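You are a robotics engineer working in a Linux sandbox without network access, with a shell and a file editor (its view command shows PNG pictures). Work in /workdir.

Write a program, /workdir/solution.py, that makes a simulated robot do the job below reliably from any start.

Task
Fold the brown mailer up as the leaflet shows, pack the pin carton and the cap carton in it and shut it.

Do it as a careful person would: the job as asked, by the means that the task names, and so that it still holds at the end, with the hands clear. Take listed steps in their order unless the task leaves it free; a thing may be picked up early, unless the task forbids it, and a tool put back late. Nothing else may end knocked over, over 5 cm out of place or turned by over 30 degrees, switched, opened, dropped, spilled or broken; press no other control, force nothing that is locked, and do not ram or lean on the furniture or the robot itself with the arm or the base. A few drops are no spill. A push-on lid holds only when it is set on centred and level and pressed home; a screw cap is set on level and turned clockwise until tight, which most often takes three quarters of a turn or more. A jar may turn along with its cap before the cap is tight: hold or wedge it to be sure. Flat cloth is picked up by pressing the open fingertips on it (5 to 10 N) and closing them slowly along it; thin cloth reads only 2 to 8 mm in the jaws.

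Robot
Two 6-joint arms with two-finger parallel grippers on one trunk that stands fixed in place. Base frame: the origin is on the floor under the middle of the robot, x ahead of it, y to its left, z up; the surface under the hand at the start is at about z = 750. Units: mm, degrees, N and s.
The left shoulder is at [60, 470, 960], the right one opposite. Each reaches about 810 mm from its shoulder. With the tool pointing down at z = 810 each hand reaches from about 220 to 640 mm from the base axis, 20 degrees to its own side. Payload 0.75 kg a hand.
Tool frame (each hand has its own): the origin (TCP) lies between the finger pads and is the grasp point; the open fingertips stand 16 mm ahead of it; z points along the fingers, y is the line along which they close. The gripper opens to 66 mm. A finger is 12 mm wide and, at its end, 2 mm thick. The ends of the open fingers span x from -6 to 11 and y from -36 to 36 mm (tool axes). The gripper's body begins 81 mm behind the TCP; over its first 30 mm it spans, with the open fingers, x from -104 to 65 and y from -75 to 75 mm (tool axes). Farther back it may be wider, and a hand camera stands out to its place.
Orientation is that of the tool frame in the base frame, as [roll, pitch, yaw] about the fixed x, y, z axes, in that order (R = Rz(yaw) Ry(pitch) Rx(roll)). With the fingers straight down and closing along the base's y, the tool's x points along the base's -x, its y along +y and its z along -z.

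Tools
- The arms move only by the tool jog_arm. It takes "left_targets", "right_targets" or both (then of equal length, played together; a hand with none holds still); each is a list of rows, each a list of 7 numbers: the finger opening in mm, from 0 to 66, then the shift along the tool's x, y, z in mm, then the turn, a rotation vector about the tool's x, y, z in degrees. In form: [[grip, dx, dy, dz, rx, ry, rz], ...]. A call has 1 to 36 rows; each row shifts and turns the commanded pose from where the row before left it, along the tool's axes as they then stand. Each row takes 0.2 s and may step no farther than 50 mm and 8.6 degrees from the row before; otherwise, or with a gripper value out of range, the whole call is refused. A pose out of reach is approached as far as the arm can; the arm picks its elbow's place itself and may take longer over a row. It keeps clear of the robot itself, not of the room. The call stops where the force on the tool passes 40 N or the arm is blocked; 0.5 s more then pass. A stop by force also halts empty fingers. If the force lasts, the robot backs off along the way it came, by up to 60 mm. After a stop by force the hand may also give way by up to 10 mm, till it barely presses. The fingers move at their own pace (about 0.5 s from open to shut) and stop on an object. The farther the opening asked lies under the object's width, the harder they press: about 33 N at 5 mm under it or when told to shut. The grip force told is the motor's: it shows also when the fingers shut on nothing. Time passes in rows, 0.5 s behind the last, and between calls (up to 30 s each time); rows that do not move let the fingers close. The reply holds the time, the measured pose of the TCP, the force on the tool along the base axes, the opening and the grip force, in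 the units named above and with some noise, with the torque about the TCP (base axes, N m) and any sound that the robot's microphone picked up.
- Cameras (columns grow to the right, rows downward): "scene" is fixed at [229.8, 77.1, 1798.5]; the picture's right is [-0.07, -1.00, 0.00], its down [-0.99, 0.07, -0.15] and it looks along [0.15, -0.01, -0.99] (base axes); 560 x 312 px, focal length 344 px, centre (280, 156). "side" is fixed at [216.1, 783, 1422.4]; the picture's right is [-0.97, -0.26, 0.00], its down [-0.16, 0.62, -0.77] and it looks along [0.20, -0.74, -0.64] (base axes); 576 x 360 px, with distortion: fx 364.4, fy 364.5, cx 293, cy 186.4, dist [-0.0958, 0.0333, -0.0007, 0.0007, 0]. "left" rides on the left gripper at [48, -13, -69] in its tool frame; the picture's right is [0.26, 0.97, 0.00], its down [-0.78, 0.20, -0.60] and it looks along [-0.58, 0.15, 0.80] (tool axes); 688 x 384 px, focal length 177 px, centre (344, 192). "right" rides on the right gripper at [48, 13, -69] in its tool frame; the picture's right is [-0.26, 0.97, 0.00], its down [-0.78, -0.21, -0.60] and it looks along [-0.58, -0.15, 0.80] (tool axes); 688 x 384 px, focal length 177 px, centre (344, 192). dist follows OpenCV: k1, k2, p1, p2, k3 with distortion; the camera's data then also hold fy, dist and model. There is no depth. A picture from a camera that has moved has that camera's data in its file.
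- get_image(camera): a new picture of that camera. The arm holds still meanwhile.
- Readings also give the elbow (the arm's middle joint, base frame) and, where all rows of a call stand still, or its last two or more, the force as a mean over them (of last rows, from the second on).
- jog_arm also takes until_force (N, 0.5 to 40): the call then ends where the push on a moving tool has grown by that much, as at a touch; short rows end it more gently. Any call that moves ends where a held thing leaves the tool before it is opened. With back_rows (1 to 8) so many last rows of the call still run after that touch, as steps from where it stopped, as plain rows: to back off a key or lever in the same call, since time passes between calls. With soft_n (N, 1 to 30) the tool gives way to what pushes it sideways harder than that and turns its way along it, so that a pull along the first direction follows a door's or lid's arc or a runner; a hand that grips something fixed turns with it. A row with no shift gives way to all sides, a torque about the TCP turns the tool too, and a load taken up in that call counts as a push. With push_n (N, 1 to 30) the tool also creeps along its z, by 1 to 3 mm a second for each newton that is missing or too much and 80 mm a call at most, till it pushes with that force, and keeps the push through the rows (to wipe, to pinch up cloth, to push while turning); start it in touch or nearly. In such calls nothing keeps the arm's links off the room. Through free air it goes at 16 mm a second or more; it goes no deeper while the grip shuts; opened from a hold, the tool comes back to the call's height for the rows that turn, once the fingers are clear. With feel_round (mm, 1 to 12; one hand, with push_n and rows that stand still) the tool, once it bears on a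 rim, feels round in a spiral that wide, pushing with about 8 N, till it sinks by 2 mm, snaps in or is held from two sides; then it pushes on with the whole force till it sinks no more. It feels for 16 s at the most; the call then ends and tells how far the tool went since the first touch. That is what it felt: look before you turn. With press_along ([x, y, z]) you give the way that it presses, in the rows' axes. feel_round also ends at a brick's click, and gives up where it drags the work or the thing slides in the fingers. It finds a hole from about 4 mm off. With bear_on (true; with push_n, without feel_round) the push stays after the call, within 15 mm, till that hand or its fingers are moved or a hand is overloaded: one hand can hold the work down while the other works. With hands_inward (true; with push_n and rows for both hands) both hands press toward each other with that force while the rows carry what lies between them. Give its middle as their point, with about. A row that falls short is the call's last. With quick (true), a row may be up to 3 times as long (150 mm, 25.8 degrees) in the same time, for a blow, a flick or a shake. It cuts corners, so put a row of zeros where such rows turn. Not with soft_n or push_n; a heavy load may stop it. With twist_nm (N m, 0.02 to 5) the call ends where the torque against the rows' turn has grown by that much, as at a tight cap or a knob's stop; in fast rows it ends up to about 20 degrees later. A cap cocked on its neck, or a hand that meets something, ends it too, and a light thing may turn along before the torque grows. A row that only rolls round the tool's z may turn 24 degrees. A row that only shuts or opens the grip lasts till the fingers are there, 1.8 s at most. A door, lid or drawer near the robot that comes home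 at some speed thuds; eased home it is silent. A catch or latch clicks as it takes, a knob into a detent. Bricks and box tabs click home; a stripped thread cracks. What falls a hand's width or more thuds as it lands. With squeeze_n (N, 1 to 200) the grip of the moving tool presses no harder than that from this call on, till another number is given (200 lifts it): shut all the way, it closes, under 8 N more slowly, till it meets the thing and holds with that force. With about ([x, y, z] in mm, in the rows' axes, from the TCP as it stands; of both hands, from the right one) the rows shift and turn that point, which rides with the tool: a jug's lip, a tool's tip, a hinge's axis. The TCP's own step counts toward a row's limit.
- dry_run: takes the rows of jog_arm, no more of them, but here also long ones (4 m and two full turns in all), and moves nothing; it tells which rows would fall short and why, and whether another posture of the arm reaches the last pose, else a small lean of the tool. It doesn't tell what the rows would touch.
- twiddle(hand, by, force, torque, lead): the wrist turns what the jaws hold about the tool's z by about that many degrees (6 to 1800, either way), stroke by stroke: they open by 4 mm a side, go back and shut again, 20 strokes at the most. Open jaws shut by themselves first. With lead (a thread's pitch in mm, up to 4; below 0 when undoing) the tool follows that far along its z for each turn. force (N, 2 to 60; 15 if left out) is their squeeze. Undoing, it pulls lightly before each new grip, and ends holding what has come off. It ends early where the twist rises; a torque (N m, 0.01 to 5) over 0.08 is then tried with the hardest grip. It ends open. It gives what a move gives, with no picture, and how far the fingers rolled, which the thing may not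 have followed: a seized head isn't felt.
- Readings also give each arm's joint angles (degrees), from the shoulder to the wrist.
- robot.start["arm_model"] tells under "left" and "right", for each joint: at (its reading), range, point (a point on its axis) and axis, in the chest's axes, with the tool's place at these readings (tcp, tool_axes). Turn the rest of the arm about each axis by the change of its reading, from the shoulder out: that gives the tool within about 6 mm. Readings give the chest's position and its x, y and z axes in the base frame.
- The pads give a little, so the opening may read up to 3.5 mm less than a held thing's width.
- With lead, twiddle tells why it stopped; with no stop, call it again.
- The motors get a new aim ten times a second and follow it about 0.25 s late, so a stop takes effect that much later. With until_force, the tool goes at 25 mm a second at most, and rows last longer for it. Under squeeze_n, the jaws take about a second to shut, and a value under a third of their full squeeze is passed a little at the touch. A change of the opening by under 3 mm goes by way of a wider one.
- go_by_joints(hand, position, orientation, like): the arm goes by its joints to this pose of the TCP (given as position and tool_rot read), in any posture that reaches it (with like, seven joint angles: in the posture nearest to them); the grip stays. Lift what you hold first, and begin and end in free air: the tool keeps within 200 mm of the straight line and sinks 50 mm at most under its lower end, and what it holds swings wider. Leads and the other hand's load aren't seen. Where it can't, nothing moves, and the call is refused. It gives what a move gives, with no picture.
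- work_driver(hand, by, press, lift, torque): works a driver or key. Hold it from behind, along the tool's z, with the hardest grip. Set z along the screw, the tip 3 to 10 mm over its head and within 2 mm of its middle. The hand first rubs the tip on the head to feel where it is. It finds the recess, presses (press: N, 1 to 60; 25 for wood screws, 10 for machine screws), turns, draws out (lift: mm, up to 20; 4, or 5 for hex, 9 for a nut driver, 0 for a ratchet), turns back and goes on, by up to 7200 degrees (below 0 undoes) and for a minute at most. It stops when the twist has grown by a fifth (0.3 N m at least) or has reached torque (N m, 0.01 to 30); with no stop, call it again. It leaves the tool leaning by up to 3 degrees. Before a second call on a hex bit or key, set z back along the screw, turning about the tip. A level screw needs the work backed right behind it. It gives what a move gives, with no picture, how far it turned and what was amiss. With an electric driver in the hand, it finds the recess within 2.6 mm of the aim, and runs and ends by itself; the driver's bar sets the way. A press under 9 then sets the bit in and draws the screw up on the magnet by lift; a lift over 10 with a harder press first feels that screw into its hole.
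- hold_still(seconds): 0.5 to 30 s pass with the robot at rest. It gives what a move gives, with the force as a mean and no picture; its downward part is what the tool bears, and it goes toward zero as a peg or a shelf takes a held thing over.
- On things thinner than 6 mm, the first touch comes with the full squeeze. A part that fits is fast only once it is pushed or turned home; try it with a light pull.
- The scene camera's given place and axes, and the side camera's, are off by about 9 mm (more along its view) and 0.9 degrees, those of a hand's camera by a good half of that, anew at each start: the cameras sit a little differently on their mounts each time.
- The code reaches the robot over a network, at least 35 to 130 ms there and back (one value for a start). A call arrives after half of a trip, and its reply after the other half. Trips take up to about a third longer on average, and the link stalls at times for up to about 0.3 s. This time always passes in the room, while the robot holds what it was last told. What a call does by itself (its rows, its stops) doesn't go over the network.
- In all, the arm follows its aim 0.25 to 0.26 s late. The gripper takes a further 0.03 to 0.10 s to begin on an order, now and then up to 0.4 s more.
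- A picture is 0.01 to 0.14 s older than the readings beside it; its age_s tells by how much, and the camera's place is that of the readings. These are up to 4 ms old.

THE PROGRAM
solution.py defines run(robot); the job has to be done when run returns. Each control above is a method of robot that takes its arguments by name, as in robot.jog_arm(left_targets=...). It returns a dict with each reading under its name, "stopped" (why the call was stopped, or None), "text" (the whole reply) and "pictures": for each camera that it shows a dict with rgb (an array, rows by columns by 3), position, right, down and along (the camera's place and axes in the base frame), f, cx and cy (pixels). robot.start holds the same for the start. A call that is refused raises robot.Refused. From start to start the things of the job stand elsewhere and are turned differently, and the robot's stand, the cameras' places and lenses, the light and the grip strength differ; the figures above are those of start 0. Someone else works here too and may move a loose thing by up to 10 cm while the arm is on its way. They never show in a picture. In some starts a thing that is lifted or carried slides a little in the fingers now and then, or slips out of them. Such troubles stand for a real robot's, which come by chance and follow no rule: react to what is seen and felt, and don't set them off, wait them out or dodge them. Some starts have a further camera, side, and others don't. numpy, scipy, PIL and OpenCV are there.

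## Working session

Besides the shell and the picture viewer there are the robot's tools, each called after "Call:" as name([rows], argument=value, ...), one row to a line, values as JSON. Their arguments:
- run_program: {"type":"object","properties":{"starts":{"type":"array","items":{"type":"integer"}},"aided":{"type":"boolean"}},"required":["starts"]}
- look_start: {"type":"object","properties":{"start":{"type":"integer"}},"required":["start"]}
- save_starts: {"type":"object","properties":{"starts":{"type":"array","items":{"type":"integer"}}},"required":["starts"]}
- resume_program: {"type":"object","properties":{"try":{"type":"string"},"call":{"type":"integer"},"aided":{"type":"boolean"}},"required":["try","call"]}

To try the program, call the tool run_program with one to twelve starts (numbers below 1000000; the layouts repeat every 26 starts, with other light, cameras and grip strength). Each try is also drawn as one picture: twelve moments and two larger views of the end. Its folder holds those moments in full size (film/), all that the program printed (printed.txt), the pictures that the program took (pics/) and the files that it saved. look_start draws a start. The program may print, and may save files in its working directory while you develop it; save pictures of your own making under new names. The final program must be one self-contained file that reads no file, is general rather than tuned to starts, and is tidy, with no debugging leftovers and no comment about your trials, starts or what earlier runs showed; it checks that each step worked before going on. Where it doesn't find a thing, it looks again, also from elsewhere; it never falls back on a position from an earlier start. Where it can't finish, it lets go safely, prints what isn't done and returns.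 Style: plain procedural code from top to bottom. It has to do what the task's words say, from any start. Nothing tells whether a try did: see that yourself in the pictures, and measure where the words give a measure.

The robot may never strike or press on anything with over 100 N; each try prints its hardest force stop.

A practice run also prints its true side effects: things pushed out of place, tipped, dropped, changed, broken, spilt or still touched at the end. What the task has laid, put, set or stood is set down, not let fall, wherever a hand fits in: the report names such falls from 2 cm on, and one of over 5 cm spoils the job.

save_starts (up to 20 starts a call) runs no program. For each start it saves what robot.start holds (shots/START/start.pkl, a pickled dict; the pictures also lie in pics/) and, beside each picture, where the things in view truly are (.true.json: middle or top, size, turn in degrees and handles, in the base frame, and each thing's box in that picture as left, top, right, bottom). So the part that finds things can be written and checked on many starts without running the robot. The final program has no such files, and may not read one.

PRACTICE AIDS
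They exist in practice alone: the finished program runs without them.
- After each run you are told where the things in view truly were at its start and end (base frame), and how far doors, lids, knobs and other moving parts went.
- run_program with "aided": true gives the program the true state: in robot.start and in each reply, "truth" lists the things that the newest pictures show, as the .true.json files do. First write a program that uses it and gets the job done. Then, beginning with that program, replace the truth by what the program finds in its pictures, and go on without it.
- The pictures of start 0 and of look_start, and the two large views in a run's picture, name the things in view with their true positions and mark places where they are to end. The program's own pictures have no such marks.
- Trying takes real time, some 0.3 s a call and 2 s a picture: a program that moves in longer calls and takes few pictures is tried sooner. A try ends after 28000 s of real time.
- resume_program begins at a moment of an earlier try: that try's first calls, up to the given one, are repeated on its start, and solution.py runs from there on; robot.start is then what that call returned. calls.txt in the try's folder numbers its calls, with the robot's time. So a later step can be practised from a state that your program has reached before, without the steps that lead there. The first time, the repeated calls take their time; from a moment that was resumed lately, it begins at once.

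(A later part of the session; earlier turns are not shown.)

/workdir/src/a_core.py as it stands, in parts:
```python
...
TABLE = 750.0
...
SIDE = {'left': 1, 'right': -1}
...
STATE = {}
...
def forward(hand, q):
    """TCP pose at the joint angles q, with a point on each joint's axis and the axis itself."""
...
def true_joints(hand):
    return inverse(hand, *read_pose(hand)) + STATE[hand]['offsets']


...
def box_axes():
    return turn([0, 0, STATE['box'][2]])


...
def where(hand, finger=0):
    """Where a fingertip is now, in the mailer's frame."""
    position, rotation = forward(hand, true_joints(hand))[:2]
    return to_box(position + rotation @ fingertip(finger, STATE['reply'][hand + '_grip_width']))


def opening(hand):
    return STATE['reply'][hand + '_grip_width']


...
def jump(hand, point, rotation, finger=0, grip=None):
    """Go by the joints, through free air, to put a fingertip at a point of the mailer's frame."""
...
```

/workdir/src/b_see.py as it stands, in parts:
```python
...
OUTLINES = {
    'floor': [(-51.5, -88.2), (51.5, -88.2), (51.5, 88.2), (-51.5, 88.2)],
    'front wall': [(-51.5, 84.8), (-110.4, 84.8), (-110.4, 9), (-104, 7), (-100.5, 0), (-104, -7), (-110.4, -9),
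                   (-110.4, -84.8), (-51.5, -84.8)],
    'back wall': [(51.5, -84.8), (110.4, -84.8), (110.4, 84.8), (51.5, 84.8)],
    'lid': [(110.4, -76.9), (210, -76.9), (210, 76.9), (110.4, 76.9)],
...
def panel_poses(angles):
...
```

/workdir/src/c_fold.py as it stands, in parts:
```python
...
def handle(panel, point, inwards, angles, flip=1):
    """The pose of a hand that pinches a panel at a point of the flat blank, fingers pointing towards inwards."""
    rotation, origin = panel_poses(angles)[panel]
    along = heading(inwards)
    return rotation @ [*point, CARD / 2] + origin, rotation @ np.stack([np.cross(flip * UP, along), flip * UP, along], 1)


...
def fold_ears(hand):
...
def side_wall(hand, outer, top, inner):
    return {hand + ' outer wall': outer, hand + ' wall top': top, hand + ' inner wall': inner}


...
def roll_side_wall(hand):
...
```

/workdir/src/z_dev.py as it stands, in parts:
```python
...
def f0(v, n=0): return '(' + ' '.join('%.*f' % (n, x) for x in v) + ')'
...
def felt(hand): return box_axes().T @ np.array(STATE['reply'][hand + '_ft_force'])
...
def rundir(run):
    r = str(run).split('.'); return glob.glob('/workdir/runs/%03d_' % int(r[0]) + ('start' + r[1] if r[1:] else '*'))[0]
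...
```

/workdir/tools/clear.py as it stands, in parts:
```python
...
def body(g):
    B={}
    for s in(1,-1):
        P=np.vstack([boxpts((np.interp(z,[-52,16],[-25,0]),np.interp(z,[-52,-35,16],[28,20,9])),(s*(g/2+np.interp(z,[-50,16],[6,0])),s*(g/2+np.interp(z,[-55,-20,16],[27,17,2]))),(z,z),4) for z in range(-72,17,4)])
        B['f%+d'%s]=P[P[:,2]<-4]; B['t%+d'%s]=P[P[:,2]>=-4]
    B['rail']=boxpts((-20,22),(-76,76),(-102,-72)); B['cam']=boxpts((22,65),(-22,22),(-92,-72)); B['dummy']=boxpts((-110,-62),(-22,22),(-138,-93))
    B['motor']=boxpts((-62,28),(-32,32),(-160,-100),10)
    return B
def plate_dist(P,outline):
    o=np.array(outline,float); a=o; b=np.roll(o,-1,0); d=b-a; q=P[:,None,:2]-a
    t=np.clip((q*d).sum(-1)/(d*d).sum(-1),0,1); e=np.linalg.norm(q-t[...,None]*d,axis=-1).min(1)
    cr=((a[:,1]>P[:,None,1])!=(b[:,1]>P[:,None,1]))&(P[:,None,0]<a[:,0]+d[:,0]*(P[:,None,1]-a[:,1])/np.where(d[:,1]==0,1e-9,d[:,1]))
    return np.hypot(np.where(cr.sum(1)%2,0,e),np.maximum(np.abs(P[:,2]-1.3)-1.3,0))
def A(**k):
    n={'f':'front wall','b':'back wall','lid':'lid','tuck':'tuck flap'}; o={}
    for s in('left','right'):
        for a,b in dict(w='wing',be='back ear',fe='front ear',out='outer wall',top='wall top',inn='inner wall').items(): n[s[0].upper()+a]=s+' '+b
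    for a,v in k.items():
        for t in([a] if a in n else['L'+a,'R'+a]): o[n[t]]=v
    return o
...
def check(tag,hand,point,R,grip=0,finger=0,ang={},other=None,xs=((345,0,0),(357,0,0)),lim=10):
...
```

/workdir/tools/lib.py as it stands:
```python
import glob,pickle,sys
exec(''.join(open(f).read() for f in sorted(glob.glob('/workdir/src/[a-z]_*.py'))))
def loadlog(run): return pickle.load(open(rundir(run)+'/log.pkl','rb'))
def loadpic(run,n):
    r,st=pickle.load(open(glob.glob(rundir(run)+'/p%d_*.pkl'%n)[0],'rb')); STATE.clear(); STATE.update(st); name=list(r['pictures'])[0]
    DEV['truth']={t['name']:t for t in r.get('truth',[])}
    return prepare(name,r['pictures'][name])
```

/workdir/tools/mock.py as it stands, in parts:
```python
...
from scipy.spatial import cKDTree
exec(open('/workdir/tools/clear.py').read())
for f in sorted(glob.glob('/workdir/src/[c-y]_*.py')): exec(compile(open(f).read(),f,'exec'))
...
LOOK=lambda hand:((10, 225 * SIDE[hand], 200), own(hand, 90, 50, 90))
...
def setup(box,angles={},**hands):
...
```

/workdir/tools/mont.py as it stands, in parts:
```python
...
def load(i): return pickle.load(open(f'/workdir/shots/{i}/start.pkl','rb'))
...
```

```bash
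cd /workdir; ls runs/061_start22/film runs/061_start22/*.pkl | tr '\n' ' ' | sed 's#runs/061_start22/##g'; cat tools/clear.py; sed -n 1,40p runs/061_start1/printed.txt | cut -c1-150
```

```text
log.pkl mark_s0.pkl mark_s1.pkl mark_s2.pkl mark_s3.pkl mark_s4.pkl mark_s5.pkl mark_s6.pkl p100_right.pkl p102_scene.pkl p105_scene.pkl p117_scene.pkl p11_left.pkl p120_scene.pkl p132_scene.pkl p134_scene.pkl p13_left.pkl p140_scene.pkl p141_right.pkl p15_left.pkl p169_scene.pkl p170_right.pkl p174_scene.pkl p176_scene.pkl p184_scene.pkl p185_right.pkl p18_right.pkl p201_scene.pkl p202_right.pkl p205_scene.pkl p207_scene.pkl p20_right.pkl p214_scene.pkl p215_left.pkl p22_right.pkl p231_scene.pkl p232_left.pkl p235_scene.pkl p236_left.pkl p24_right.pkl p255_scene.pkl p256_left.pkl p26_right.pkl p270_scene.pkl p271_left.pkl p278_scene.pkl p280_scene.pkl p287_scene.pkl p288_left.pkl p28_scene.pkl p29_scene.pkl p307_scene.pkl p308_left.pkl p30_scene.pkl p322_scene.pkl p323_left.pkl p32_left.pkl p34_left.pkl p42_scene.pkl p43_scene.pkl p44_scene.pkl p45_scene.pkl p48_scene.pkl p5_scene.pkl p60_scene.pkl p63_scene.pkl p7_left.pkl p90_scene.pkl p91_right.pkl p99_scene.pkl p9_left.pkl  film: 00_0s.png 01_51s.png 02_88s.png 03_135s.png 04_244s.png 05_319s.png 06_416s.png 07_488s.png 08_573s.png 09_664s.png 10_750s.png 11_804s.png exec(open('/workdir/src/a_core.py').read()); exec(open('/workdir/src/b_see.py').read())
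np.set_printoptions(suppress=True,precision=0,linewidth=150)
def boxpts(x,y,z,st=6):
    g=[np.linspace(a,b,max(2,int(abs(b-a)/st)+1)) for a,b in(x,y,z)]; return np.stack(np.meshgrid(*g),-1).reshape(-1,3)
def body(g):
    B={}
    for s in(1,-1):
        P=np.vstack([boxpts((np.interp(z,[-52,16],[-25,0]),np.interp(z,[-52,-35,16],[28,20,9])),(s*(g/2+np.interp(z,[-50,16],[6,0])),s*(g/2+np.interp(z,[-55,-20,16],[27,17,2]))),(z,z),4) for z in range(-72,17,4)])
        B['f%+d'%s]=P[P[:,2]<-4]; B['t%+d'%s]=P[P[:,2]>=-4]
    B['rail']=boxpts((-20,22),(-76,76),(-102,-72)); B['cam']=boxpts((22,65),(-22,22),(-92,-72)); B['dummy']=boxpts((-110,-62),(-22,22),(-138,-93))
    B['motor']=boxpts((-62,28),(-32,32),(-160,-100),10)
    return B
def plate_dist(P,outline):
    o=np.array(outline,float); a=o; b=np.roll(o,-1,0); d=b-a; q=P[:,None,:2]-a
    t=np.clip((q*d).sum(-1)/(d*d).sum(-1),0,1); e=np.linalg.norm(q-t[...,None]*d,axis=-1).min(1)
    cr=((a[:,1]>P[:,None,1])!=(b[:,1]>P[:,None,1]))&(P[:,None,0]<a[:,0]+d[:,0]*(P[:,None,1]-a[:,1])/np.where(d[:,1]==0,1e-9,d[:,1]))
    return np.hypot(np.where(cr.sum(1)%2,0,e),np.maximum(np.abs(P[:,2]-1.3)-1.3,0))
def A(**k):
    n={'f':'front wall','b':'back wall','lid':'lid','tuck':'tuck flap'}; o={}
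    for s in('left','right'):
        for a,b in dict(w='wing',be='back ear',fe='front ear',out='outer wall',top='wall top',inn='inner wall').items(): n[s[0].upper()+a]=s+' '+b
    for a,v in k.items():
        for t in([a] if a in n else['L'+a,'R'+a]): o[n[t]]=v
    return o
def placed(point,R,grip,finger): 
    p=np.array(point,float)-R@fingertip(finger,grip); return p,{k:v@R.T+p for k,v in body(grip).items()}
def check(tag,hand,point,R,grip=0,finger=0,ang={},other=None,xs=((345,0,0),(357,0,0)),lim=10):
    p,B=placed(point,R,grip,finger); s=tag+' '
    for bx in xs:
        STATE['box']=np.array(bx,float); q=inverse(hand,to_base(p),box_axes()@R); s+=('' if comfortable(q) else 'BAD')+str(q[1:])
    poses=panel_poses(ang); hits=[]
    for k,P in B.items():
        act=k[0]=='t' and (finger==0 or int(k[1:])==finger)
        if P[:,2].min()<lim and not act: hits.append('%s/table %d'%(k,P[:,2].min()))
        W=P@turn([0,0,xs[0][2]]).T+[xs[0][0],0,0]; d=np.hypot(np.maximum(W[:,0]-190,0),np.maximum(W[:,2]-105,0)).min()
        if d<lim+10: hits.append('%s/robot %d'%(k,d))
        for n,o in OUTLINES.items():
            if poses[n][0][2,2]>.999 and abs(poses[n][1][2])<1: continue
            d=plate_dist((P-poses[n][1])@poses[n][0],o).min()
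            if d<lim and not (act and d>2): hits.append('%s/%s %d'%(k,n.replace('left ','L').replace('right ','R'),d))
    if other:
        from scipy.spatial import cKDTree
        d=cKDTree(np.vstack(list(placed(*other)[1].values()))).query(np.vstack(list(B.values())))[0].min(); 
        if d<60: hits.append('other %d'%d)
    print(s,'; '.join(hits))
def arc(hinge,d,r,th,off=0):
    th=np.radians(th); d=np.array([*d,0.]); return np.array([*hinge,1.3])+r*(np.cos(th)*d+np.sin(th)*UP)+off*(np.sin(th)*d-np.cos(th)*UP)
def signed(P,poses,names):
    return min(plate_dist((P-poses[n][1])@poses[n][0],OUTLINES[n]).min() for n in names)
def scan(tag,hand,cases,azs,leans,cams,grip=0,finger=0,skip=(),xs=((345,0,0),(357,0,0)),top=4,other=None,cap=30):
    """cases: list of (point, angles)"""
    from scipy.spatial import cKDTree
    B=body(grip); P0=np.vstack([v[::3] for k,v in B.items() if k[0]!='t' or (finger and int(k[1:])!=finger)]); out=[]
    Pt=np.vstack([v[::3] for k,v in B.items() if k[0] not in 'tf'])
    T=cKDTree(np.vstack(list(placed(*other)[1].values()))) if other else None
    for az in azs:
      for l in leans:
        for c in cams:
            R=tilted(az,l,c); m=cap; ok=True
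            for point,ang in cases:
                p=np.array(point,float)-R@fingertip(finger,grip)
                for bx in xs:
                    STATE['box']=np.array(bx,float); q=inverse(hand,to_base(p),box_axes()@R); ok&=comfortable(q) and q[4]>18 and q[2]>32
                if not ok: break
                P=P0@R.T+p; poses=panel_poses(ang); names=[n for n in OUTLINES if n not in skip and not(poses[n][0][2,2]>.999 and abs(poses[n][1][2])<1)]
                W=P+[xs[0][0],0,0]
                m=min(m,(Pt@R.T+p)[:,2].min()-3,np.hypot(np.maximum(W[:,0]-180,0),np.maximum(W[:,2]-105,0)).min()-20,signed(P,poses,names) if names else 99,T.query(P)[0].min()-10 if T else 99)
            if ok: out.append((round(m),az,l,c))
    print(tag,' '.join('%d:%d,%d,%d'%o for o in sorted(out,key=lambda x:(-x[0],x[2]))[:top]))
27 cal (0.6 0.5 0.6 0.6 0.5 0.6 0.6 0.6 0.6 0.5) (307.2 8.5 -35.0) [-2 1 1 y0] 
== mark s0 call 28
29 LOC s (307.2 8.4 -35.0) sh1.00 {} [-2 1 1 y0] 
30 seek (356 279 54) 0.70 [-2 1 1 y0] 
32 sight (4 3 -3) 0.77 [-2 1 1 y0] 
34 sight (0 0 0) 0.75 [-2 1 1 y0] 
36 grasp l(-113 255 6) e(0.5 0.9 0.2) F(1 -0 1) g53.5 [-2 1 1 y0] 
37 lift l(-115 254 20) e(-1.5 -0.0 -1.5) F(-0 -0 -3) g53.5 [-2 1 1 y0] 
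39 parked l(26 379 6) e(0.7 0.4 1.0) F(1 -0 -2) g53.5 [-2 1 1 y0] 
42 seek (539 300 42) 0.67 [-2 1 1 y0] 
== mark s1 call 42
43 LOC s (307.2 8.4 -35.0) sh1.00 {} [-2 1 1 y0] 
44 seek (308 -303 6) 0.63 [-2 1 1 y0] 
46 sight (3 2 -2) 0.78 [-2 1 1 y0] 
48 sight (-1 0 0) 0.67 [-2 1 1 y0] 
50 grasp r(181 -252 6) e(1.5 0.2 0.3) F(2 1 -0) g44.1 [-2 1 1 y0] 
51 lift r(181 -252 19) e(1.3 -0.3 -2.1) F(-0 1 -1) g44.1 [-2 1 1 y0] 
53 parked r(320 -173 6) e(0.9 -0.8 0.9) F(-0 -1 -0) g44.1 [-2 1 1 y0] 
56 seek (467 -315 138) 0.63 [-2 1 1 y0] 
== mark s2 call 56
57 LOC s (307.2 8.4 -35.0) sh1.00 {} [-2 1 1 y0] 
60 LOC s (307.4 8.2 -34.9) sh0.94 {} [-2 1 1 y0] 
63 hold l(78 108 3) e(-2.0 2.6 0.8) F(-1 -2 12) [-2 1 2 y0] 
66 hold r(83 -106 2) e(3.2 -1.1 -0.2) F(-0 -0 11) [-2 1 2 y0] 
67 dragged l(24 146 4) e(-1.7 10.6 1.1) F(-4 2 9) [18 9 2 y29] 
67  r(151 -39 2) e(5.1 -2.3 -0.4) F(0 -0 10) [18 9 2 y29] 
72 LOC s (328.4 3.8 -6.3) sh0.99 {} [-2 1 2 y0] 
75 LOC s (328.5 3.6 -6.2) sh0.99 {} [-2 1 2 y0] 
78 hold l(80 108 4) e(0.0 3.4 1.1) F(-2 -0 11) [-2 1 2 y0] 
81 hold r(81 -110 2) e(1.3 -4.7 -0.3) F(-2 -0 11) [-2 1 2 y0] 
82 dragged l(66 114 4) e(-0.2 4.7 1.2) F(-1 2 12) [-2 -2 2 y6] 
82  r(93 -103 2) e(3.9 -3.9 -0.4) F(1 2 10) [-2 -2 2 y6] 
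87 LOC s (327.4 0.6 -0.2) sh0.99 {} [-1 1 2 y0] 
90 LOC s (327.5 0.7 -0.2) sh0.99 {} [-2 1 2 y0] 
93 hold l(166 23 4) e(-1.7 2.8 0.9) F(0 -4 21) [-2 1 2 y0] 
96 down r(175 -140 -0) e(-0.3 -3.5 -0.8) F(-3 -1 2) [-2 1 2 y0] 
97 edge r(172 -122 1) e(-2.7 5.7 1.0) F(2 -14 0) [-1 5 2 y0] Rlidw=1
98 lift r(174 -121 4) e(-1.1 2.9 0.7) F(2 -10 -1) [0 5 2 y0] Rlidw=5
99 peel 12.4 r(155 -82 43) e(-19.6 25.2 5.9) F(-2 -2 0) [0 5 2 y0] Rlidw=23
101 set r(176 -131 42) e(0.9 0.3 0.6) F(2 -0 -1) [0 5 2 y0] Rlidw=23
```

View /workdir/runs/061_start22/film.png

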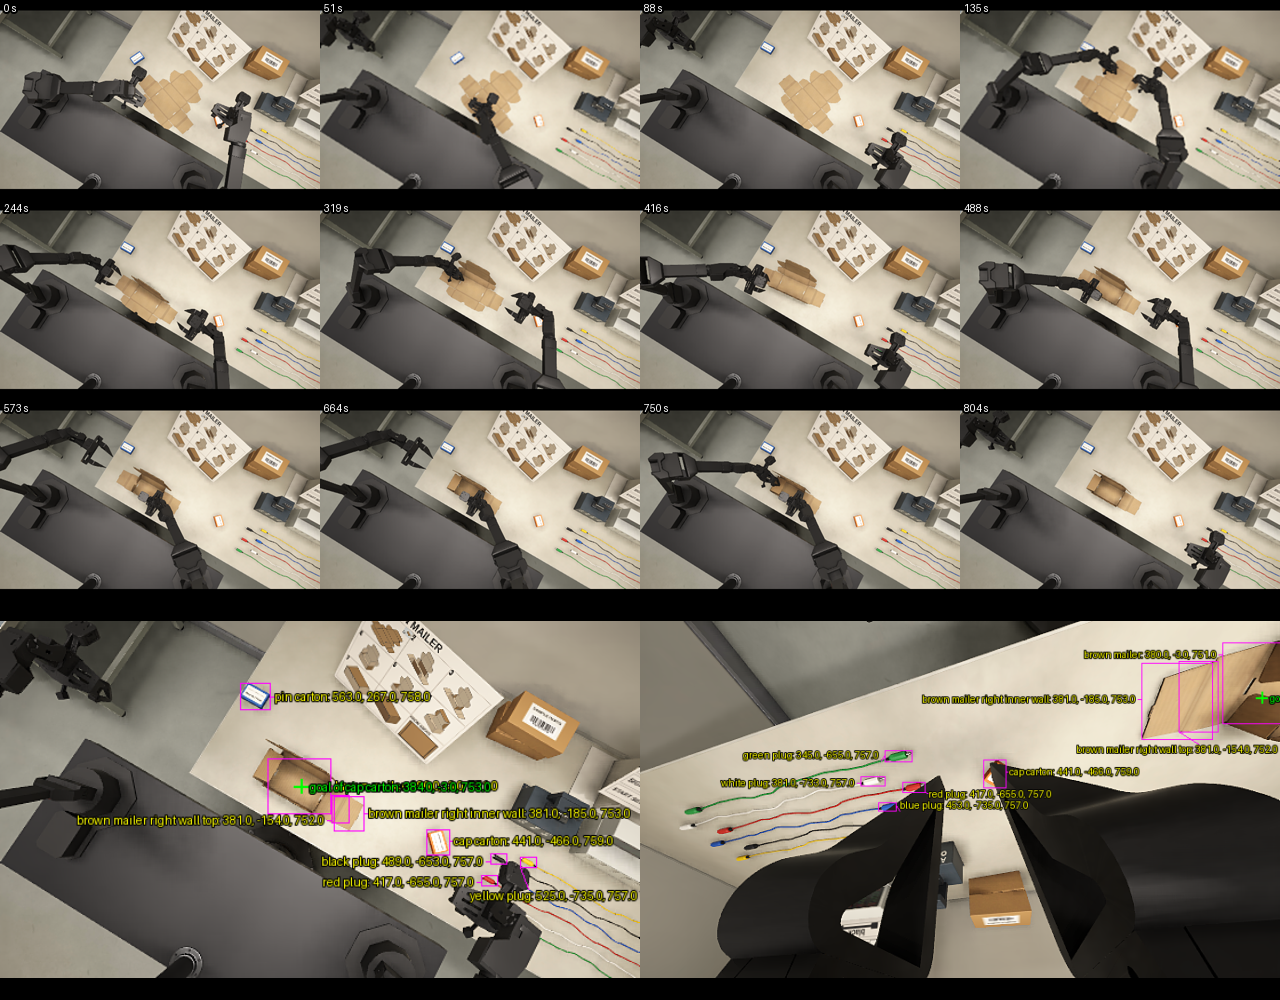

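```bash
cd /workdir && cat >> tools/lib.py <<'E'
_t=open('/workdir/tools/clear.py').read().split('\n',2)[2]; exec(_t[:_t.index('def check(')])
from scipy.spatial import cKDTree
def replay(run,first,last,ang=None,pic=None):
    """distances hand-hand and hand-card at the logged (measured) poses"""
    pics=sorted(int(f.split('/p')[-1].split('_')[0]) for f in glob.glob(rundir(run)+'/p*_*.pkl'))
    for n,k,h,r in loadlog(run):
        if not first<=n<=last: continue
        nx=[p for p in pics if p>n]
        st=pickle.load(open(glob.glob(rundir(run)+'/p%d_*.pkl'%(pic or (nx[0] if nx else pics[-1])))[0],'rb'))[1]
        STATE.update(st); STATE.update(h); STATE['reply']=r
        B={}
        for hand in SIDE:
            p,R,J,_=forward(hand,true_joints(hand)); B[hand]={k:v@R.T+p for k,v in body(opening(hand)).items()}
            ball=np.vstack([np.eye(3),-np.eye(3)])*35; B[hand]['arm']=(np.linspace(J[3],J[2],8)[:,None]+ball).reshape(-1,3)
        d=sorted((cKDTree(Q).query(P)[0].min(),a,b) for a,P in B['left'].items() for b,Q in B['right'].items())
        s='%d hh '%n+' '.join('%s/%s %d'%(a,b,x) for x,a,b in d[:3] if x<30)
        angles={**STATE['angles'],**{t['name'][13:].replace('lid wing','wing'):t['now'] for t in r.get('truth',[]) if 'now' in t}}
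        poses=panel_poses(ang or angles)
        for hand in SIDE:
            hits=[]
            for k,P in B[hand].items():
                if k[0]=='t': continue
                P=(P-[*STATE['box'][:2],TABLE])@box_axes()
                for nm,o in OUTLINES.items():
                    x=plate_dist((P-poses[nm][1])@poses[nm][0],o).min()
                    if x<6: hits.append('%s/%s %d'%(k,nm.replace('left ','L').replace('right ','R'),x))
            s+=' | %s %s F%s '%(hand[0],f0(where(hand)),f0(felt(hand)))+', '.join(hits)
        print(s)
E
python3 - <<'E'
exec(open('/workdir/tools/lib.py').read())
replay('61.22',257,267,pic=256)
replay('61.22',106,111,pic=105)
E
```

```text
257 hh  | l (2 70 48) F(0 -0 2)  | r (-51 -30 27) F(1 -1 19) f+1/front wall 0, f-1/front wall 3
258 hh  | l (3 74 41) F(1 -0 2)  | r (-51 -30 27) F(0 0 18) f+1/front wall 0, f-1/front wall 3
259 hh rail/dummy 21 | l (1 76 36) F(0 -1 0) f+1/Louter wall 2, f+1/Lwall top 3, dummy/tuck flap 5 | r (-51 -29 27) F(1 -0 19) f+1/front wall 0, f-1/front wall 3
260 hh rail/dummy 26 | l (5 82 29) F(-2 8 2) f+1/Louter wall 5, dummy/tuck flap 0 | r (-49 -30 27) F(-0 -1 21) f+1/front wall 0, f-1/front wall 5
261 hh rail/dummy 23 | l (7 77 31) F(1 3 3) f+1/Lfront ear 0, f+1/Louter wall 0, f+1/Lwall top 0, f+1/Linner wall 0, dummy/tuck flap 0 | r (-49 -30 27) F(-1 -1 19) f+1/front wall 0, f-1/front wall 5
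262 hh rail/dummy 25 | l (2 79 30) F(3 -4 3) f+1/Lfront ear 0, f+1/Louter wall 0, f+1/Lwall top 0, f+1/Linner wall 3, f-1/Linner wall 5, dummy/tuck flap 0 | r (-51 -30 26) F(-0 -1 19) f+1/front wall 0, f-1/front wall 3
263 hh rail/dummy 18 motor/dummy 25 | l (11 75 40) F(3 1 8) f+1/Louter wall 0, f+1/Lwall top 0, f+1/Linner wall 0, dummy/tuck flap 0 | r (-47 -32 30) F(-3 -6 26) f+1/front wall 0
264 hh rail/dummy 25 | l (-0 79 30) F(-1 -1 7) f+1/Lfront ear 3, f+1/Louter wall 0, f+1/Lwall top 4, f-1/Lwall top 4, f-1/Linner wall 3 | r (-51 -30 25) F(1 1 17) f+1/front wall 0, f-1/front wall 3
265 hh rail/dummy 14 motor/dummy 18 rail/motor 25 | l (13 73 46) F(-1 4 10) f+1/Louter wall 2, f+1/Lwall top 0, f+1/Linner wall 0, dummy/tuck flap 0 | r (-45 -32 30) F(-2 -7 26) f+1/front wall 0, rail/Rwing 5
266 hh rail/dummy 27 | l (-1 78 30) F(0 -4 6) f+1/Lfront ear 4, f+1/Louter wall 1, f-1/Lwall top 4, f-1/Linner wall 4 | r (-51 -30 24) F(0 3 16) f+1/front wall 0, f-1/front wall 3
267 hh rail/dummy 11 motor/dummy 12 rail/motor 19 | l (15 71 52) F(-1 7 15) f+1/Lwall top 4, f+1/Linner wall 5, dummy/tuck flap 0 | r (-44 -33 30) F(-2 -6 26) f+1/front wall 0, rail/Rwing 5
106 hh  | l (11 148 35) F(-1 1 0) rail/Lwing 2 | r (10 -192 114) F(-2 -2 0) 
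107 hh  | l (10 140 10) F(-1 1 -0)  | r (10 -191 114) F(-2 -2 0) 
108 hh  | l (9 143 2) F(-2 1 9)  | r (10 -191 114) F(-1 -3 1) 
109 hh  | l (9 143 2) F(-2 1 8) rail/Lwing 2 | r (14 -149 37) F(-1 -1 -1) rail/Rwing 0
110 hh  | l (9 144 2) F(-2 1 8) rail/Lwing 2 | r (19 -138 20) F(1 -4 9) rail/Rwing 0
111 hh  | l (9 144 2) F(-3 2 9) rail/Lwing 2 | r (13 -141 3) F(-0 1 11) rail/Rwing 0
```

```bash
cd /workdir && cat > /tmp/m2.py <<'E'
LIM=8
base=A(b=87,f=88,lid=3,be=86,fe=86,Rw=12)
old=front_wall_grasp
def flipped(hand, degrees, lean=32, b=34):
    point, rotation = handle('front wall', (-88, b * SIDE[hand]), -lean * SIDE[hand], {'front wall': degrees}, -SIDE[hand])
    return point + 16 * rotation[:, 2], rotation
SKIP={'left inner wall','left outer wall','left wall top'}
for name,fn in (('old',old),('flip',flipped)):
    print('==',name); front_wall_grasp=fn
    setup((378,0,0),base); roll_side_wall('left'); print(true_joints('right'))
print('== ears flip')
setup((378,0,0),A(b=87,f=88,lid=3,be=-10,fe=-10,Rw=12)); 
def locate(hand=None,unsure=(),here=False):
    if hand and not here: jump(hand, *LOOK(hand), grip=66)
    return 0.1
fold_ears('right')
print('== second side')
SKIP={'right inner wall','right outer wall','right wall top'}
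setup((378,0,0),{**base,**side_wall('left',90,85,95)}); roll_side_wall('right')
E
python3 tools/mock.py < /tmp/m2.py 2>&1 | cut -c1-220
```

```text
== old
roll_side_wall:344>clamp_front_wall:238 r move t/front wall 0@2; f/front wall 0@2
clamp_front_wall:240>press_down:220 r move f/front wall 0@0; t/front wall 0@0
roll_side_wall:344>clamp_front_wall:241 r move f/front wall 0@2; t/front wall 0@0
roll_side_wall:349>lift_side_wall:314 l move t/Lback ear 2@18; t/Lfront ear 1@18
roll_side_wall:354>lock_side_wall:330 l move t/Lback ear 1@2; t/Lfront ear 2@1
roll_side_wall:354>lock_side_wall:330 l move t/Lback ear 1@0; t/Lfront ear 1@1
roll_side_wall:354>lock_side_wall:330 l move t/Lback ear 1@0; t/Lfront ear 0@3; f/Lfront ear 6@3
roll_side_wall:354>lock_side_wall:331 l move f/Lfront ear 2@4; t/Lback ear 3@0; t/Lfront ear 0@1; dummy/tuck flap 4@0; f/front wall 7@4
roll_side_wall:354>lock_side_wall:332 l move f/front wall 7@0; f/Lfront ear 0@0; t/Lback ear 7@0; t/Lfront ear 0@0; dummy/tuck flap 7@0
roll_side_wall:354>lock_side_wall:334 l move f/front wall 7@0; f/Lfront ear 0@0; t/Lback ear 4@2; t/Lfront ear 0@0; dummy/tuck flap 7@0
roll_side_wall:354>lock_side_wall:336 l move f/Lfront ear 0@0; t/Lback ear 4@2; t/Lfront ear 0@0; f/front wall 4@6; dummy/tuck flap 7@1; motor/OTHER 23@6
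roll_side_wall:354>lock_side_wall:334 l move f/front wall 5@0; f/Lfront ear 0@0; t/Lback ear 4@0; t/Lfront ear 0@0; dummy/tuck flap 7@0
roll_side_wall:354>lock_side_wall:336 l move f/Lfront ear 0@0; t/Lback ear 4@5; t/Lfront ear 0@0; f/front wall 3@10; dummy/tuck flap 7@3; motor/OTHER 15@10
roll_side_wall:354>lock_side_wall:334 l move f/front wall 3@0; f/Lfront ear 0@0; t/Lback ear 4@0; t/Lfront ear 0@0; dummy/tuck flap 7@0; motor/OTHER 20@0
roll_side_wall:354>lock_side_wall:336 l move f/Lfront ear 0@0; t/Lback ear 4@7; t/Lfront ear 0@0; f/front wall 2@14; dummy/tuck flap 7@13; motor/OTHER 6@14; dummy/OTHER 20@14
roll_side_wall:354>lock_side_wall:339 l move f/front wall 3@0; f/Lfront ear 0@0; t/Lback ear 4@2; t/Lfront ear 0@0; dummy/tuck flap 7@0; motor/OTHER 18@0; rail/OTHER 11@6
[ 51.  34. 101.  49.  27. -79.]
== flip
roll_side_wall:344>clamp_front_wall:238 r move f/front wall 0@2; f/Rfront ear 6@2; t/front wall 0@2
clamp_front_wall:240>press_down:220 r move f/front wall 0@0; f/Rfront ear 6@0; t/front wall 0@0
roll_side_wall:344>clamp_front_wall:241 r move f/front wall 0@2; f/Rfront ear 6@0; t/front wall 0@0
roll_side_wall:349>lift_side_wall:314 l move t/Lback ear 2@18; t/Lfront ear 1@18
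roll_side_wall:354>lock_side_wall:330 l move t/Lback ear 1@2; t/Lfront ear 2@1
roll_side_wall:354>lock_side_wall:330 l move t/Lback ear 1@0; t/Lfront ear 1@1
roll_side_wall:354>lock_side_wall:330 l move t/Lback ear 1@0; t/Lfront ear 0@3; f/Lfront ear 6@3
roll_side_wall:354>lock_side_wall:331 l move f/Lfront ear 2@4; t/Lback ear 3@0; t/Lfront ear 0@1; dummy/tuck flap 4@0; f/front wall 7@4; rail/OTHER 24@4
roll_side_wall:354>lock_side_wall:332 l move f/front wall 7@0; f/Lfront ear 0@0; t/Lback ear 7@0; t/Lfront ear 0@0; rail/OTHER 24@0; dummy/tuck flap 7@0
roll_side_wall:354>lock_side_wall:334 l move f/front wall 7@0; f/Lfront ear 0@0; t/Lback ear 4@2; t/Lfront ear 0@0; dummy/tuck flap 7@0
roll_side_wall:354>lock_side_wall:336 l move f/Lfront ear 0@0; t/Lback ear 4@2; t/Lfront ear 0@0; f/front wall 4@6; dummy/tuck flap 7@1; rail/OTHER 19@6
roll_side_wall:354>lock_side_wall:334 l move f/front wall 5@0; f/Lfront ear 0@0; t/Lback ear 4@0; t/Lfront ear 0@0; rail/OTHER 22@0; dummy/tuck flap 7@0
roll_side_wall:354>lock_side_wall:336 l move f/Lfront ear 0@0; t/Lback ear 4@5; t/Lfront ear 0@0; f/front wall 3@10; dummy/tuck flap 7@3; rail/OTHER 18@10
roll_side_wall:354>lock_side_wall:334 l move f/front wall 3@0; f/Lfront ear 0@0; t/Lback ear 4@0; t/Lfront ear 0@0; rail/OTHER 18@0; dummy/tuck flap 7@0
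roll_side_wall:354>lock_side_wall:336 l move f/Lfront ear 0@0; t/Lback ear 4@7; t/Lfront ear 0@0; f/front wall 2@14; dummy/tuck flap 7@13; rail/OTHER 18@12
roll_side_wall:354>lock_side_wall:339 l move f/front wall 3@0; f/Lfront ear 0@0; t/Lback ear 4@2; t/Lfront ear 0@0; rail/OTHER 18@0; dummy/tuck flap 7@0
[ 50.  34. 102.  50.  27.  99.]
== ears flip
fold_ears:273>clamp_front_wall:238 l move t/front wall 0@2; f/front wall 0@2; f/Lfront ear 7@2
clamp_front_wall:240>press_down:220 l move f/front wall 0@0; t/front wall 0@0; f/Lfront ear 7@0
fold_ears:273>clamp_front_wall:241 l move f/front wall 0@0; t/front wall 0@0; f/Lfront ear 7@0
fold_ears:277>fold_ear:264 r move f/Rback ear 0@3; t/Rback ear 0@3
fold_ears:277>fold_ear:264 r move motor/Rwing 4@7; f/Rwing 6@7; rail/Rwing 6@7; rail/Rfront ear 5@7
fold_ears:277>fold_ear:268 r move f/Rback ear 0@0; t/Rback ear 0@0; motor/Rwing 6@0
fold_ears:277>fold_ear:262 r move cam/robot 29@3
fold_ears:277>fold_ear:264 r move f/Rfront ear 0@2; t/Rfront ear 0@3
fold_ears:277>fold_ear:264 r move f/Rfront ear 0@7; f/front wall 6@7; motor/Rwing 6@7
fold_ears:277>fold_ear:268 r move f/Rfront ear 0@0; t/Rfront ear 0@1
== second side
roll_side_wall:344>clamp_front_wall:237 l move f/Lwall top 3@5; f/Louter wall 7@5; f/Linner wall 3@5
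roll_side_wall:344>clamp_front_wall:238 l move f/Louter wall 6@2; f/Lwall top 2@2; f/Linner wall 2@2; t/front wall 0@2; f/front wall 0@2; f/Lfront ear 6@2
clamp_front_wall:240>press_down:220 l move f/front wall 0@0; t/front wall 0@0; f/Lfront ear 6@0; f/Louter wall 6@0; f/Lwall top 2@0; f/Linner wall 2@0
roll_side_wall:344>clamp_front_wall:241 l move f/front wall 0@2; t/front wall 0@0; f/Lfront ear 6@0; f/Louter wall 6@3; f/Lwall top 1@3; f/Linner wall 1@3
roll_side_wall:349>lift_side_wall:314 r move t/Rback ear 2@18; t/Rfront ear 1@18
roll_side_wall:354>lock_side_wall:330 r move t/Rback ear 1@2; t/Rfront ear 2@1
roll_side_wall:354>lock_side_wall:330 r move t/Rback ear 1@0; t/Rfront ear 1@1
roll_side_wall:354>lock_side_wall:330 r move t/Rback ear 1@0; t/Rfront ear 0@3; f/Rfront ear 6@3
roll_side_wall:354>lock_side_wall:331 r move f/Rfront ear 2@4; t/Rback ear 3@0; t/Rfront ear 0@1; dummy/tuck flap 4@0; f/front wall 7@4; rail/OTHER 24@4
roll_side_wall:354>lock_side_wall:332 r move f/front wall 7@0; f/Rfront ear 0@0; t/Rback ear 7@0; t/Rfront ear 0@0; rail/OTHER 24@0; dummy/tuck flap 7@0
roll_side_wall:354>lock_side_wall:334 r move f/front wall 7@0; f/Rfront ear 0@0; t/Rfront ear 0@0; t/Rback ear 4@2; dummy/tuck flap 7@0
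roll_side_wall:354>lock_side_wall:336 r move f/front wall 4@6; f/Rfront ear 0@0; t/Rback ear 4@2; t/Rfront ear 0@0; dummy/tuck flap 7@2; rail/OTHER 19@6
roll_side_wall:354>lock_side_wall:334 r move f/front wall 5@0; f/Rfront ear 0@0; t/Rback ear 4@0; t/Rfront ear 0@0; rail/OTHER 22@0; dummy/tuck flap 7@0
roll_side_wall:354>lock_side_wall:336 r move f/front wall 3@9; f/Rfront ear 0@0; t/Rback ear 4@4; t/Rfront ear 0@0; dummy/tuck flap 7@4; rail/OTHER 18@9
roll_side_wall:354>lock_side_wall:334 r move f/front wall 3@0; f/Rfront ear 0@0; t/Rback ear 4@0; t/Rfront ear 0@0; rail/OTHER 19@0; dummy/tuck flap 7@0
roll_side_wall:354>lock_side_wall:336 r move f/front wall 2@14; f/Rfront ear 0@0; t/Rback ear 4@7; t/Rfront ear 0@0; dummy/tuck flap 7@13; rail/OTHER 18@12
roll_side_wall:354>lock_side_wall:339 r move f/front wall 3@0; f/Rfront ear 0@0; t/Rback ear 4@2; t/Rfront ear 0@0; rail/OTHER 18@0; dummy/tuck flap 7@0
```

```bash
cd /workdir && tail -32 runs/053_*/printed.txt | cut -c1-200; echo; tail -32 runs/054_*/printed.txt | cut -c1-200
```

```text
194 start l(1 64 39) e(0.6 -2.7 4.9) F(-1 0 3) [-2 -3 1 y0] Lfe=90 Lin=59 Llidw=1 Lout=90 Ltop=98 Rbe=-10 Rfe=-13 b=86 f=89
195 pre l(-1 75 28) e(-0.9 -2.5 4.0) F(-0 -0 1) [-2 -3 2 y0] Lfe=89 Lin=62 Llidw=1 Lout=89 Ltop=98 Rbe=-10 Rfe=-13 b=86 f=89
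196 pinch l(-1 75 28) e(-0.9 -2.2 4.0) F(-2 3 4) g19.3 [-2 -3 1 y0] Lfe=90 Lin=75 Llidw=1 Lout=90 Ltop=88 Rbe=-10 Rfe=-13 b=86 f=89
197 lean 4 l(-0 81 29) e(-0.4 0.7 4.5) F(-3 3 3) g8.6 [-1 -3 2 y0] Lfe=90 Lin=111 Llidw=1 Lout=90 Ltop=69 Rbe=-10 Rfe=-13 b=86 f=89
198 lean 8 l(-0 80 29) e(-0.4 -5.1 5.1) F(3 -3 4) g9.3 [-1 -3 2 y0] Lfe=90 Lin=114 Llidw=1 Lout=90 Ltop=66 Rbe=-10 Rfe=-13 b=86 f=89
199 lean 12 l(-1 79 30) e(-0.7 -5.5 5.8) F(1 -4 4) g12.2 [-1 -3 2 y0] Lfe=90 Lin=118 Llidw=1 Lout=90 Ltop=58 Rbe=-10 Rfe=-13 b=86 f=89
200 lean 16 l(-1 79 30) e(-0.7 -4.8 6.0) F(-1 -3 6) g14.5 [-1 -3 2 y0] Lfe=90 Lin=120 Llidw=1 Lout=90 Ltop=52 Rbe=-10 Rfe=-13 b=86 f=89
201 lean 10 l(-1 80 29) e(-0.6 -2.1 4.8) F(-1 -1 1) g10.7 [-1 -3 2 y0] Lfe=90 Lin=113 Llidw=1 Lout=90 Ltop=66 Rbe=-10 Rfe=-13 b=86 f=89
202 lean 5 l(-1 81 28) e(-0.6 -3.0 4.1) F(1 -0 -1) g8.9 [-1 -2 1 y0] Lfe=90 Lin=106 Llidw=1 Lout=90 Ltop=74 Rbe=-10 Rfe=-13 b=86 f=89
203 lean 0 l(-1 81 28) e(-1.1 -3.6 3.5) F(2 -1 0) g8.2 [-1 -2 1 y0] Lfe=90 Lin=101 Llidw=1 Lout=90 Ltop=79 Rbe=-10 Rfe=-13 b=86 f=89
   # 204 heard: click
204 lean -5 l(-1 82 27) e(-1.3 -3.8 3.4) F(-0 -1 1) g8.7 [-2 -2 2 y1] Lfe=90 Lin=98 Llidw=1 Lout=90 Ltop=83 Rbe=-10 Rfe=-13 b=86 f=89
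205 pic left  [-2 -2 2 y1] Lfe=90 Lin=98 Llidw=1 Lout=90 Ltop=83 Rbe=-10 Rfe=-13 Rlidw=14 b=86 f=89
206 pic side  [-2 -2 2 y1] Lfe=90 Lin=98 Llidw=1 Lout=90 Ltop=83 Rbe=-10 Rfe=-13 Rlidw=14 b=86 f=89
207 open l(-2 84 24) e(-1.5 -1.1 -0.2) F(2 -1 -1) [-2 -2 2 y1] Lfe=89 Lin=97 Llidw=1 Lout=90 Ltop=82 Rbe=-10 Rfe=-13 Rlidw=14 b=86 f=89
208 after l(-1 84 24) e(-1.4 -1.1 -0.1) F(-0 -1 -1) [-2 -2 2 y1] Lfe=89 Lin=97 Llidw=1 Lout=90 Ltop=82 Rbe=-10 Rfe=-13 Rlidw=14 b=86 f=89

224 38 r(-41 -114 12) e(-3.9 -2.3 -3.1) F(-2 -1 1) [-3 1 2 y-1] Lfe=89 Lin=97 Lout=90 Ltop=82 Rbe=87 Rfe=35 Rlidw=14 b=86 f=89
225 94 r(-25 -92 12) e(-1.5 -3.7 -2.9) F(-2 -2 0) [-3 1 2 y-2] Lfe=89 Lin=97 Lout=90 Ltop=82 Rbe=87 Rfe=78 Rlidw=14 b=86 f=89
226 150 r(-26 -58 13) e(2.0 -4.0 -2.2) F(-1 -2 0) [-3 2 3 y-2] Lfe=89 Lin=97 Lout=90 Ltop=82 Rbe=87 Rfe=143 Rlidw=14 b=86 f=89
228 right front ear r(-29 -224 113) e(0.5 -0.1 -2.0) F(2 1 -0) [-3 2 2 y-2] Lfe=89 Lin=97 Llidw=1 Lout=90 Ltop=82 Rbe=87 Rfe=84 b=86 f=89
== mark ears call 228
232 down r(-26 -220 -0) e(-0.0 -0.4 -0.6) F(1 1 -0) [-3 2 2 y-2] Lfe=89 Lin=97 Lout=90 Ltop=82 Rbe=87 Rfe=84 b=86 f=89
233 edge r(-29 -209 -1) e(-3.0 2.2 -0.3) F(-0 -9 1) [-3 2 2 y-2] Lfe=89 Lin=97 Lout=90 Ltop=82 Rbe=87 Rfe=84 b=86 f=89
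234 lift r(-29 -208 1) e(-3.0 0.4 -2.8) F(1 -8 -0) [-3 2 2 y-2] Lfe=89 Lin=97 Lout=90 Ltop=82 Rbe=87 Rfe=84 Rout=1 b=86 f=89
235 peel 5.1 r(-34 -185 41) e(-7.6 4.6 -2.8) F(-1 -2 -2) [-3 3 2 y-2] Lfe=89 Lin=97 Lout=90 Ltop=82 Rbe=87 Rfe=84 Rin=10 Rlidw=14 Rout=18 Rtop=10 b=86 f=89
237 set r(-25 -213 45) e(0.7 0.1 -0.7) F(2 0 -0) [-3 3 2 y-2] Lfe=89 Lin=97 Lout=90 Ltop=82 Rbe=87 Rfe=84 Rlidw=14 Rout=3 b=86 f=89
240 down r(-25 -222 -1) e(1.2 -1.9 -0.9) F(2 1 2) [-3 3 2 y-2] Lfe=89 Lin=97 Lout=90 Ltop=82 Rbe=87 Rfe=84 Rout=3 b=86 f=89
241 edge r(-31 -205 -0) e(-5.0 6.3 0.2) F(1 -4 2) [-3 3 2 y-2] Lfe=89 Lin=97 Lout=90 Ltop=82 Rbe=87 Rfe=84 Rout=3 b=86 f=89
242 lift r(-33 -199 1) e(-7.0 6.2 -2.0) F(1 -2 0) [-3 3 2 y-2] Lfe=89 Lin=97 Lout=90 Ltop=82 Rbe=87 Rfe=84 Rout=7 b=86 f=89
243 peel 6.3 r(-34 -179 40) e(-7.5 6.1 -3.0) F(-0 -1 -2) [-3 3 2 y-2] Lfe=89 Lin=97 Lout=90 Ltop=82 Rbe=87 Rfe=84 Rin=8 Rlidw=14 Rout=21 Rtop=9 b=86 f=89
245 set r(-25 -213 45) e(1.3 0.3 -1.2) F(1 1 -1) [-3 3 2 y-2] Lfe=89 Lin=97 Lout=90 Ltop=82 Rbe=87 Rfe=84 Rlidw=14 Rout=6 b=86 f=89
246 low r(-11 -223 7) e(-0.9 -1.2 -0.4) F(-2 -1 1) [-3 3 2 y-2] Lfe=89 Lin=97 Lout=90 Ltop=82 Rbe=87 Rfe=84 Rout=6 b=86 f=89
== mark lowright call 246
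248 over r(3 -54 69) e(3.0 -1.8 1.9) F(-1 -1 2) [-1 5 1 y-1] Lfe=89 Lin=97 Lout=90 Ltop=82 Rbe=89 Rfe=90 Rin=15 Rlidw=14 Rout=90 Rtop=66 b=82 f=88
249 comb r(3 -54 57) e(2.7 0.2 2.9) F(1 -0 3) [-1 5 2 y-1] Lfe=89 Lin=97 Lout=90 Ltop=82 Rbe=89 Rfe=89 Rin=20 Rlidw=14 Rout=89 Rtop=88 b=82 f=88
250 comb r(2 -56 46) e(1.9 3.7 4.5) F(0 1 3) g33.2 [-1 5 1 y-1] Lfe=89 Lin=97 Lout=90 Ltop=82 Rbe=89 Rfe=89 Rin=43 Rlidw=14 Rout=88 Rtop=89 b=83 f=88
251 lost r(3 -75 35) e(2.3 4.0 3.4) F(0 2 0) g24.9 [-1 4 2 y-1] Lfe=89 Lin=97 Lout=90 Ltop=82 Rbe=89 Rfe=89 Rin=63 Rlidw=14 Rout=89 Rtop=88 b=83 f=88
254 comb r(2 -68 36) e(1.6 -0.7 2.8) F(0 -1 0) [-1 3 2 y-3] Lfe=89 Lin=97 Lout=90 Ltop=82 Rbe=90 Rfe=89 Rin=72 Rlidw=14 Rout=89 Rtop=90 b=83 f=88
256 pinch r(2 -80 27) e(1.8 -2.9 3.4) F(-1 -4 2) g8.2 [0 4 1 y-2] Lfe=89 Lin=97 Lout=90 Ltop=82 Rbe=90 Rfe=90 Rin=112 Rlidw=14 Rout=90 Rtop=68 b=83 f=88
257 out r(2 -80 28) e(1.7 2.9 3.9) F(2 4 1) g8.8 [0 4 2 y-2] Lfe=89 Lin=97 Lout=90 Ltop=82 Rbe=90 Rfe=90 Rin=117 Rlidw=14 Rout=90 Rtop=63 b=83 f=88
258 in r(1 -81 27) e(1.1 3.3 3.4) F(1 2 1) g9.4 [0 4 2 y-2] Lfe=89 Lin=97 Lout=90 Ltop=82 Rbe=90 Rfe=90 Rin=104 Rlidw=14 Rout=90 Rtop=76 b=83 f=88
259 out r(1 -80 28) e(1.3 3.4 4.3) F(1 4 1) g10.9 [0 4 2 y-2] Lfe=89 Lin=97 Lout=90 Ltop=82 Rbe=90 Rfe=90 Rin=120 Rlidw=14 Rout=90 Rtop=57 b=83 f=88
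   # 260 heard: click
260 in r(1 -82 27) e(1.1 2.7 2.9) F(1 1 -0) g10.2 [0 4 2 y-2] Lfe=89 Lin=97 Lout=90 Ltop=82 Rbe=90 Rfe=90 Rin=98 Rlidw=14 Rout=90 Rtop=82 b=83 f=88
261 locked r(-24 -131 129) e(1.3 -1.3 -1.2) F(1 -0 -0) [0 4 2 y-2] Lfe=89 Lin=97 Lout=90 Ltop=82 Rbe=89 Rfe=90 Rin=105 Rlidw=14 Rout=90 Rtop=74 b=83 f=88
264 built [-2 0 1 y0] Lfe=89 Lout=90 Ltop=82 Rbe=89 Rfe=90 Rin=105 Rlidw=14 Rout=90 Rtop=74
== mark built call 264
265 pic scene  [-2 0 1 y0] Lfe=89 Lout=90 Ltop=82 Rbe=89 Rfe=90 Rin=105 Rlidw=14 Rout=90 Rtop=74
```

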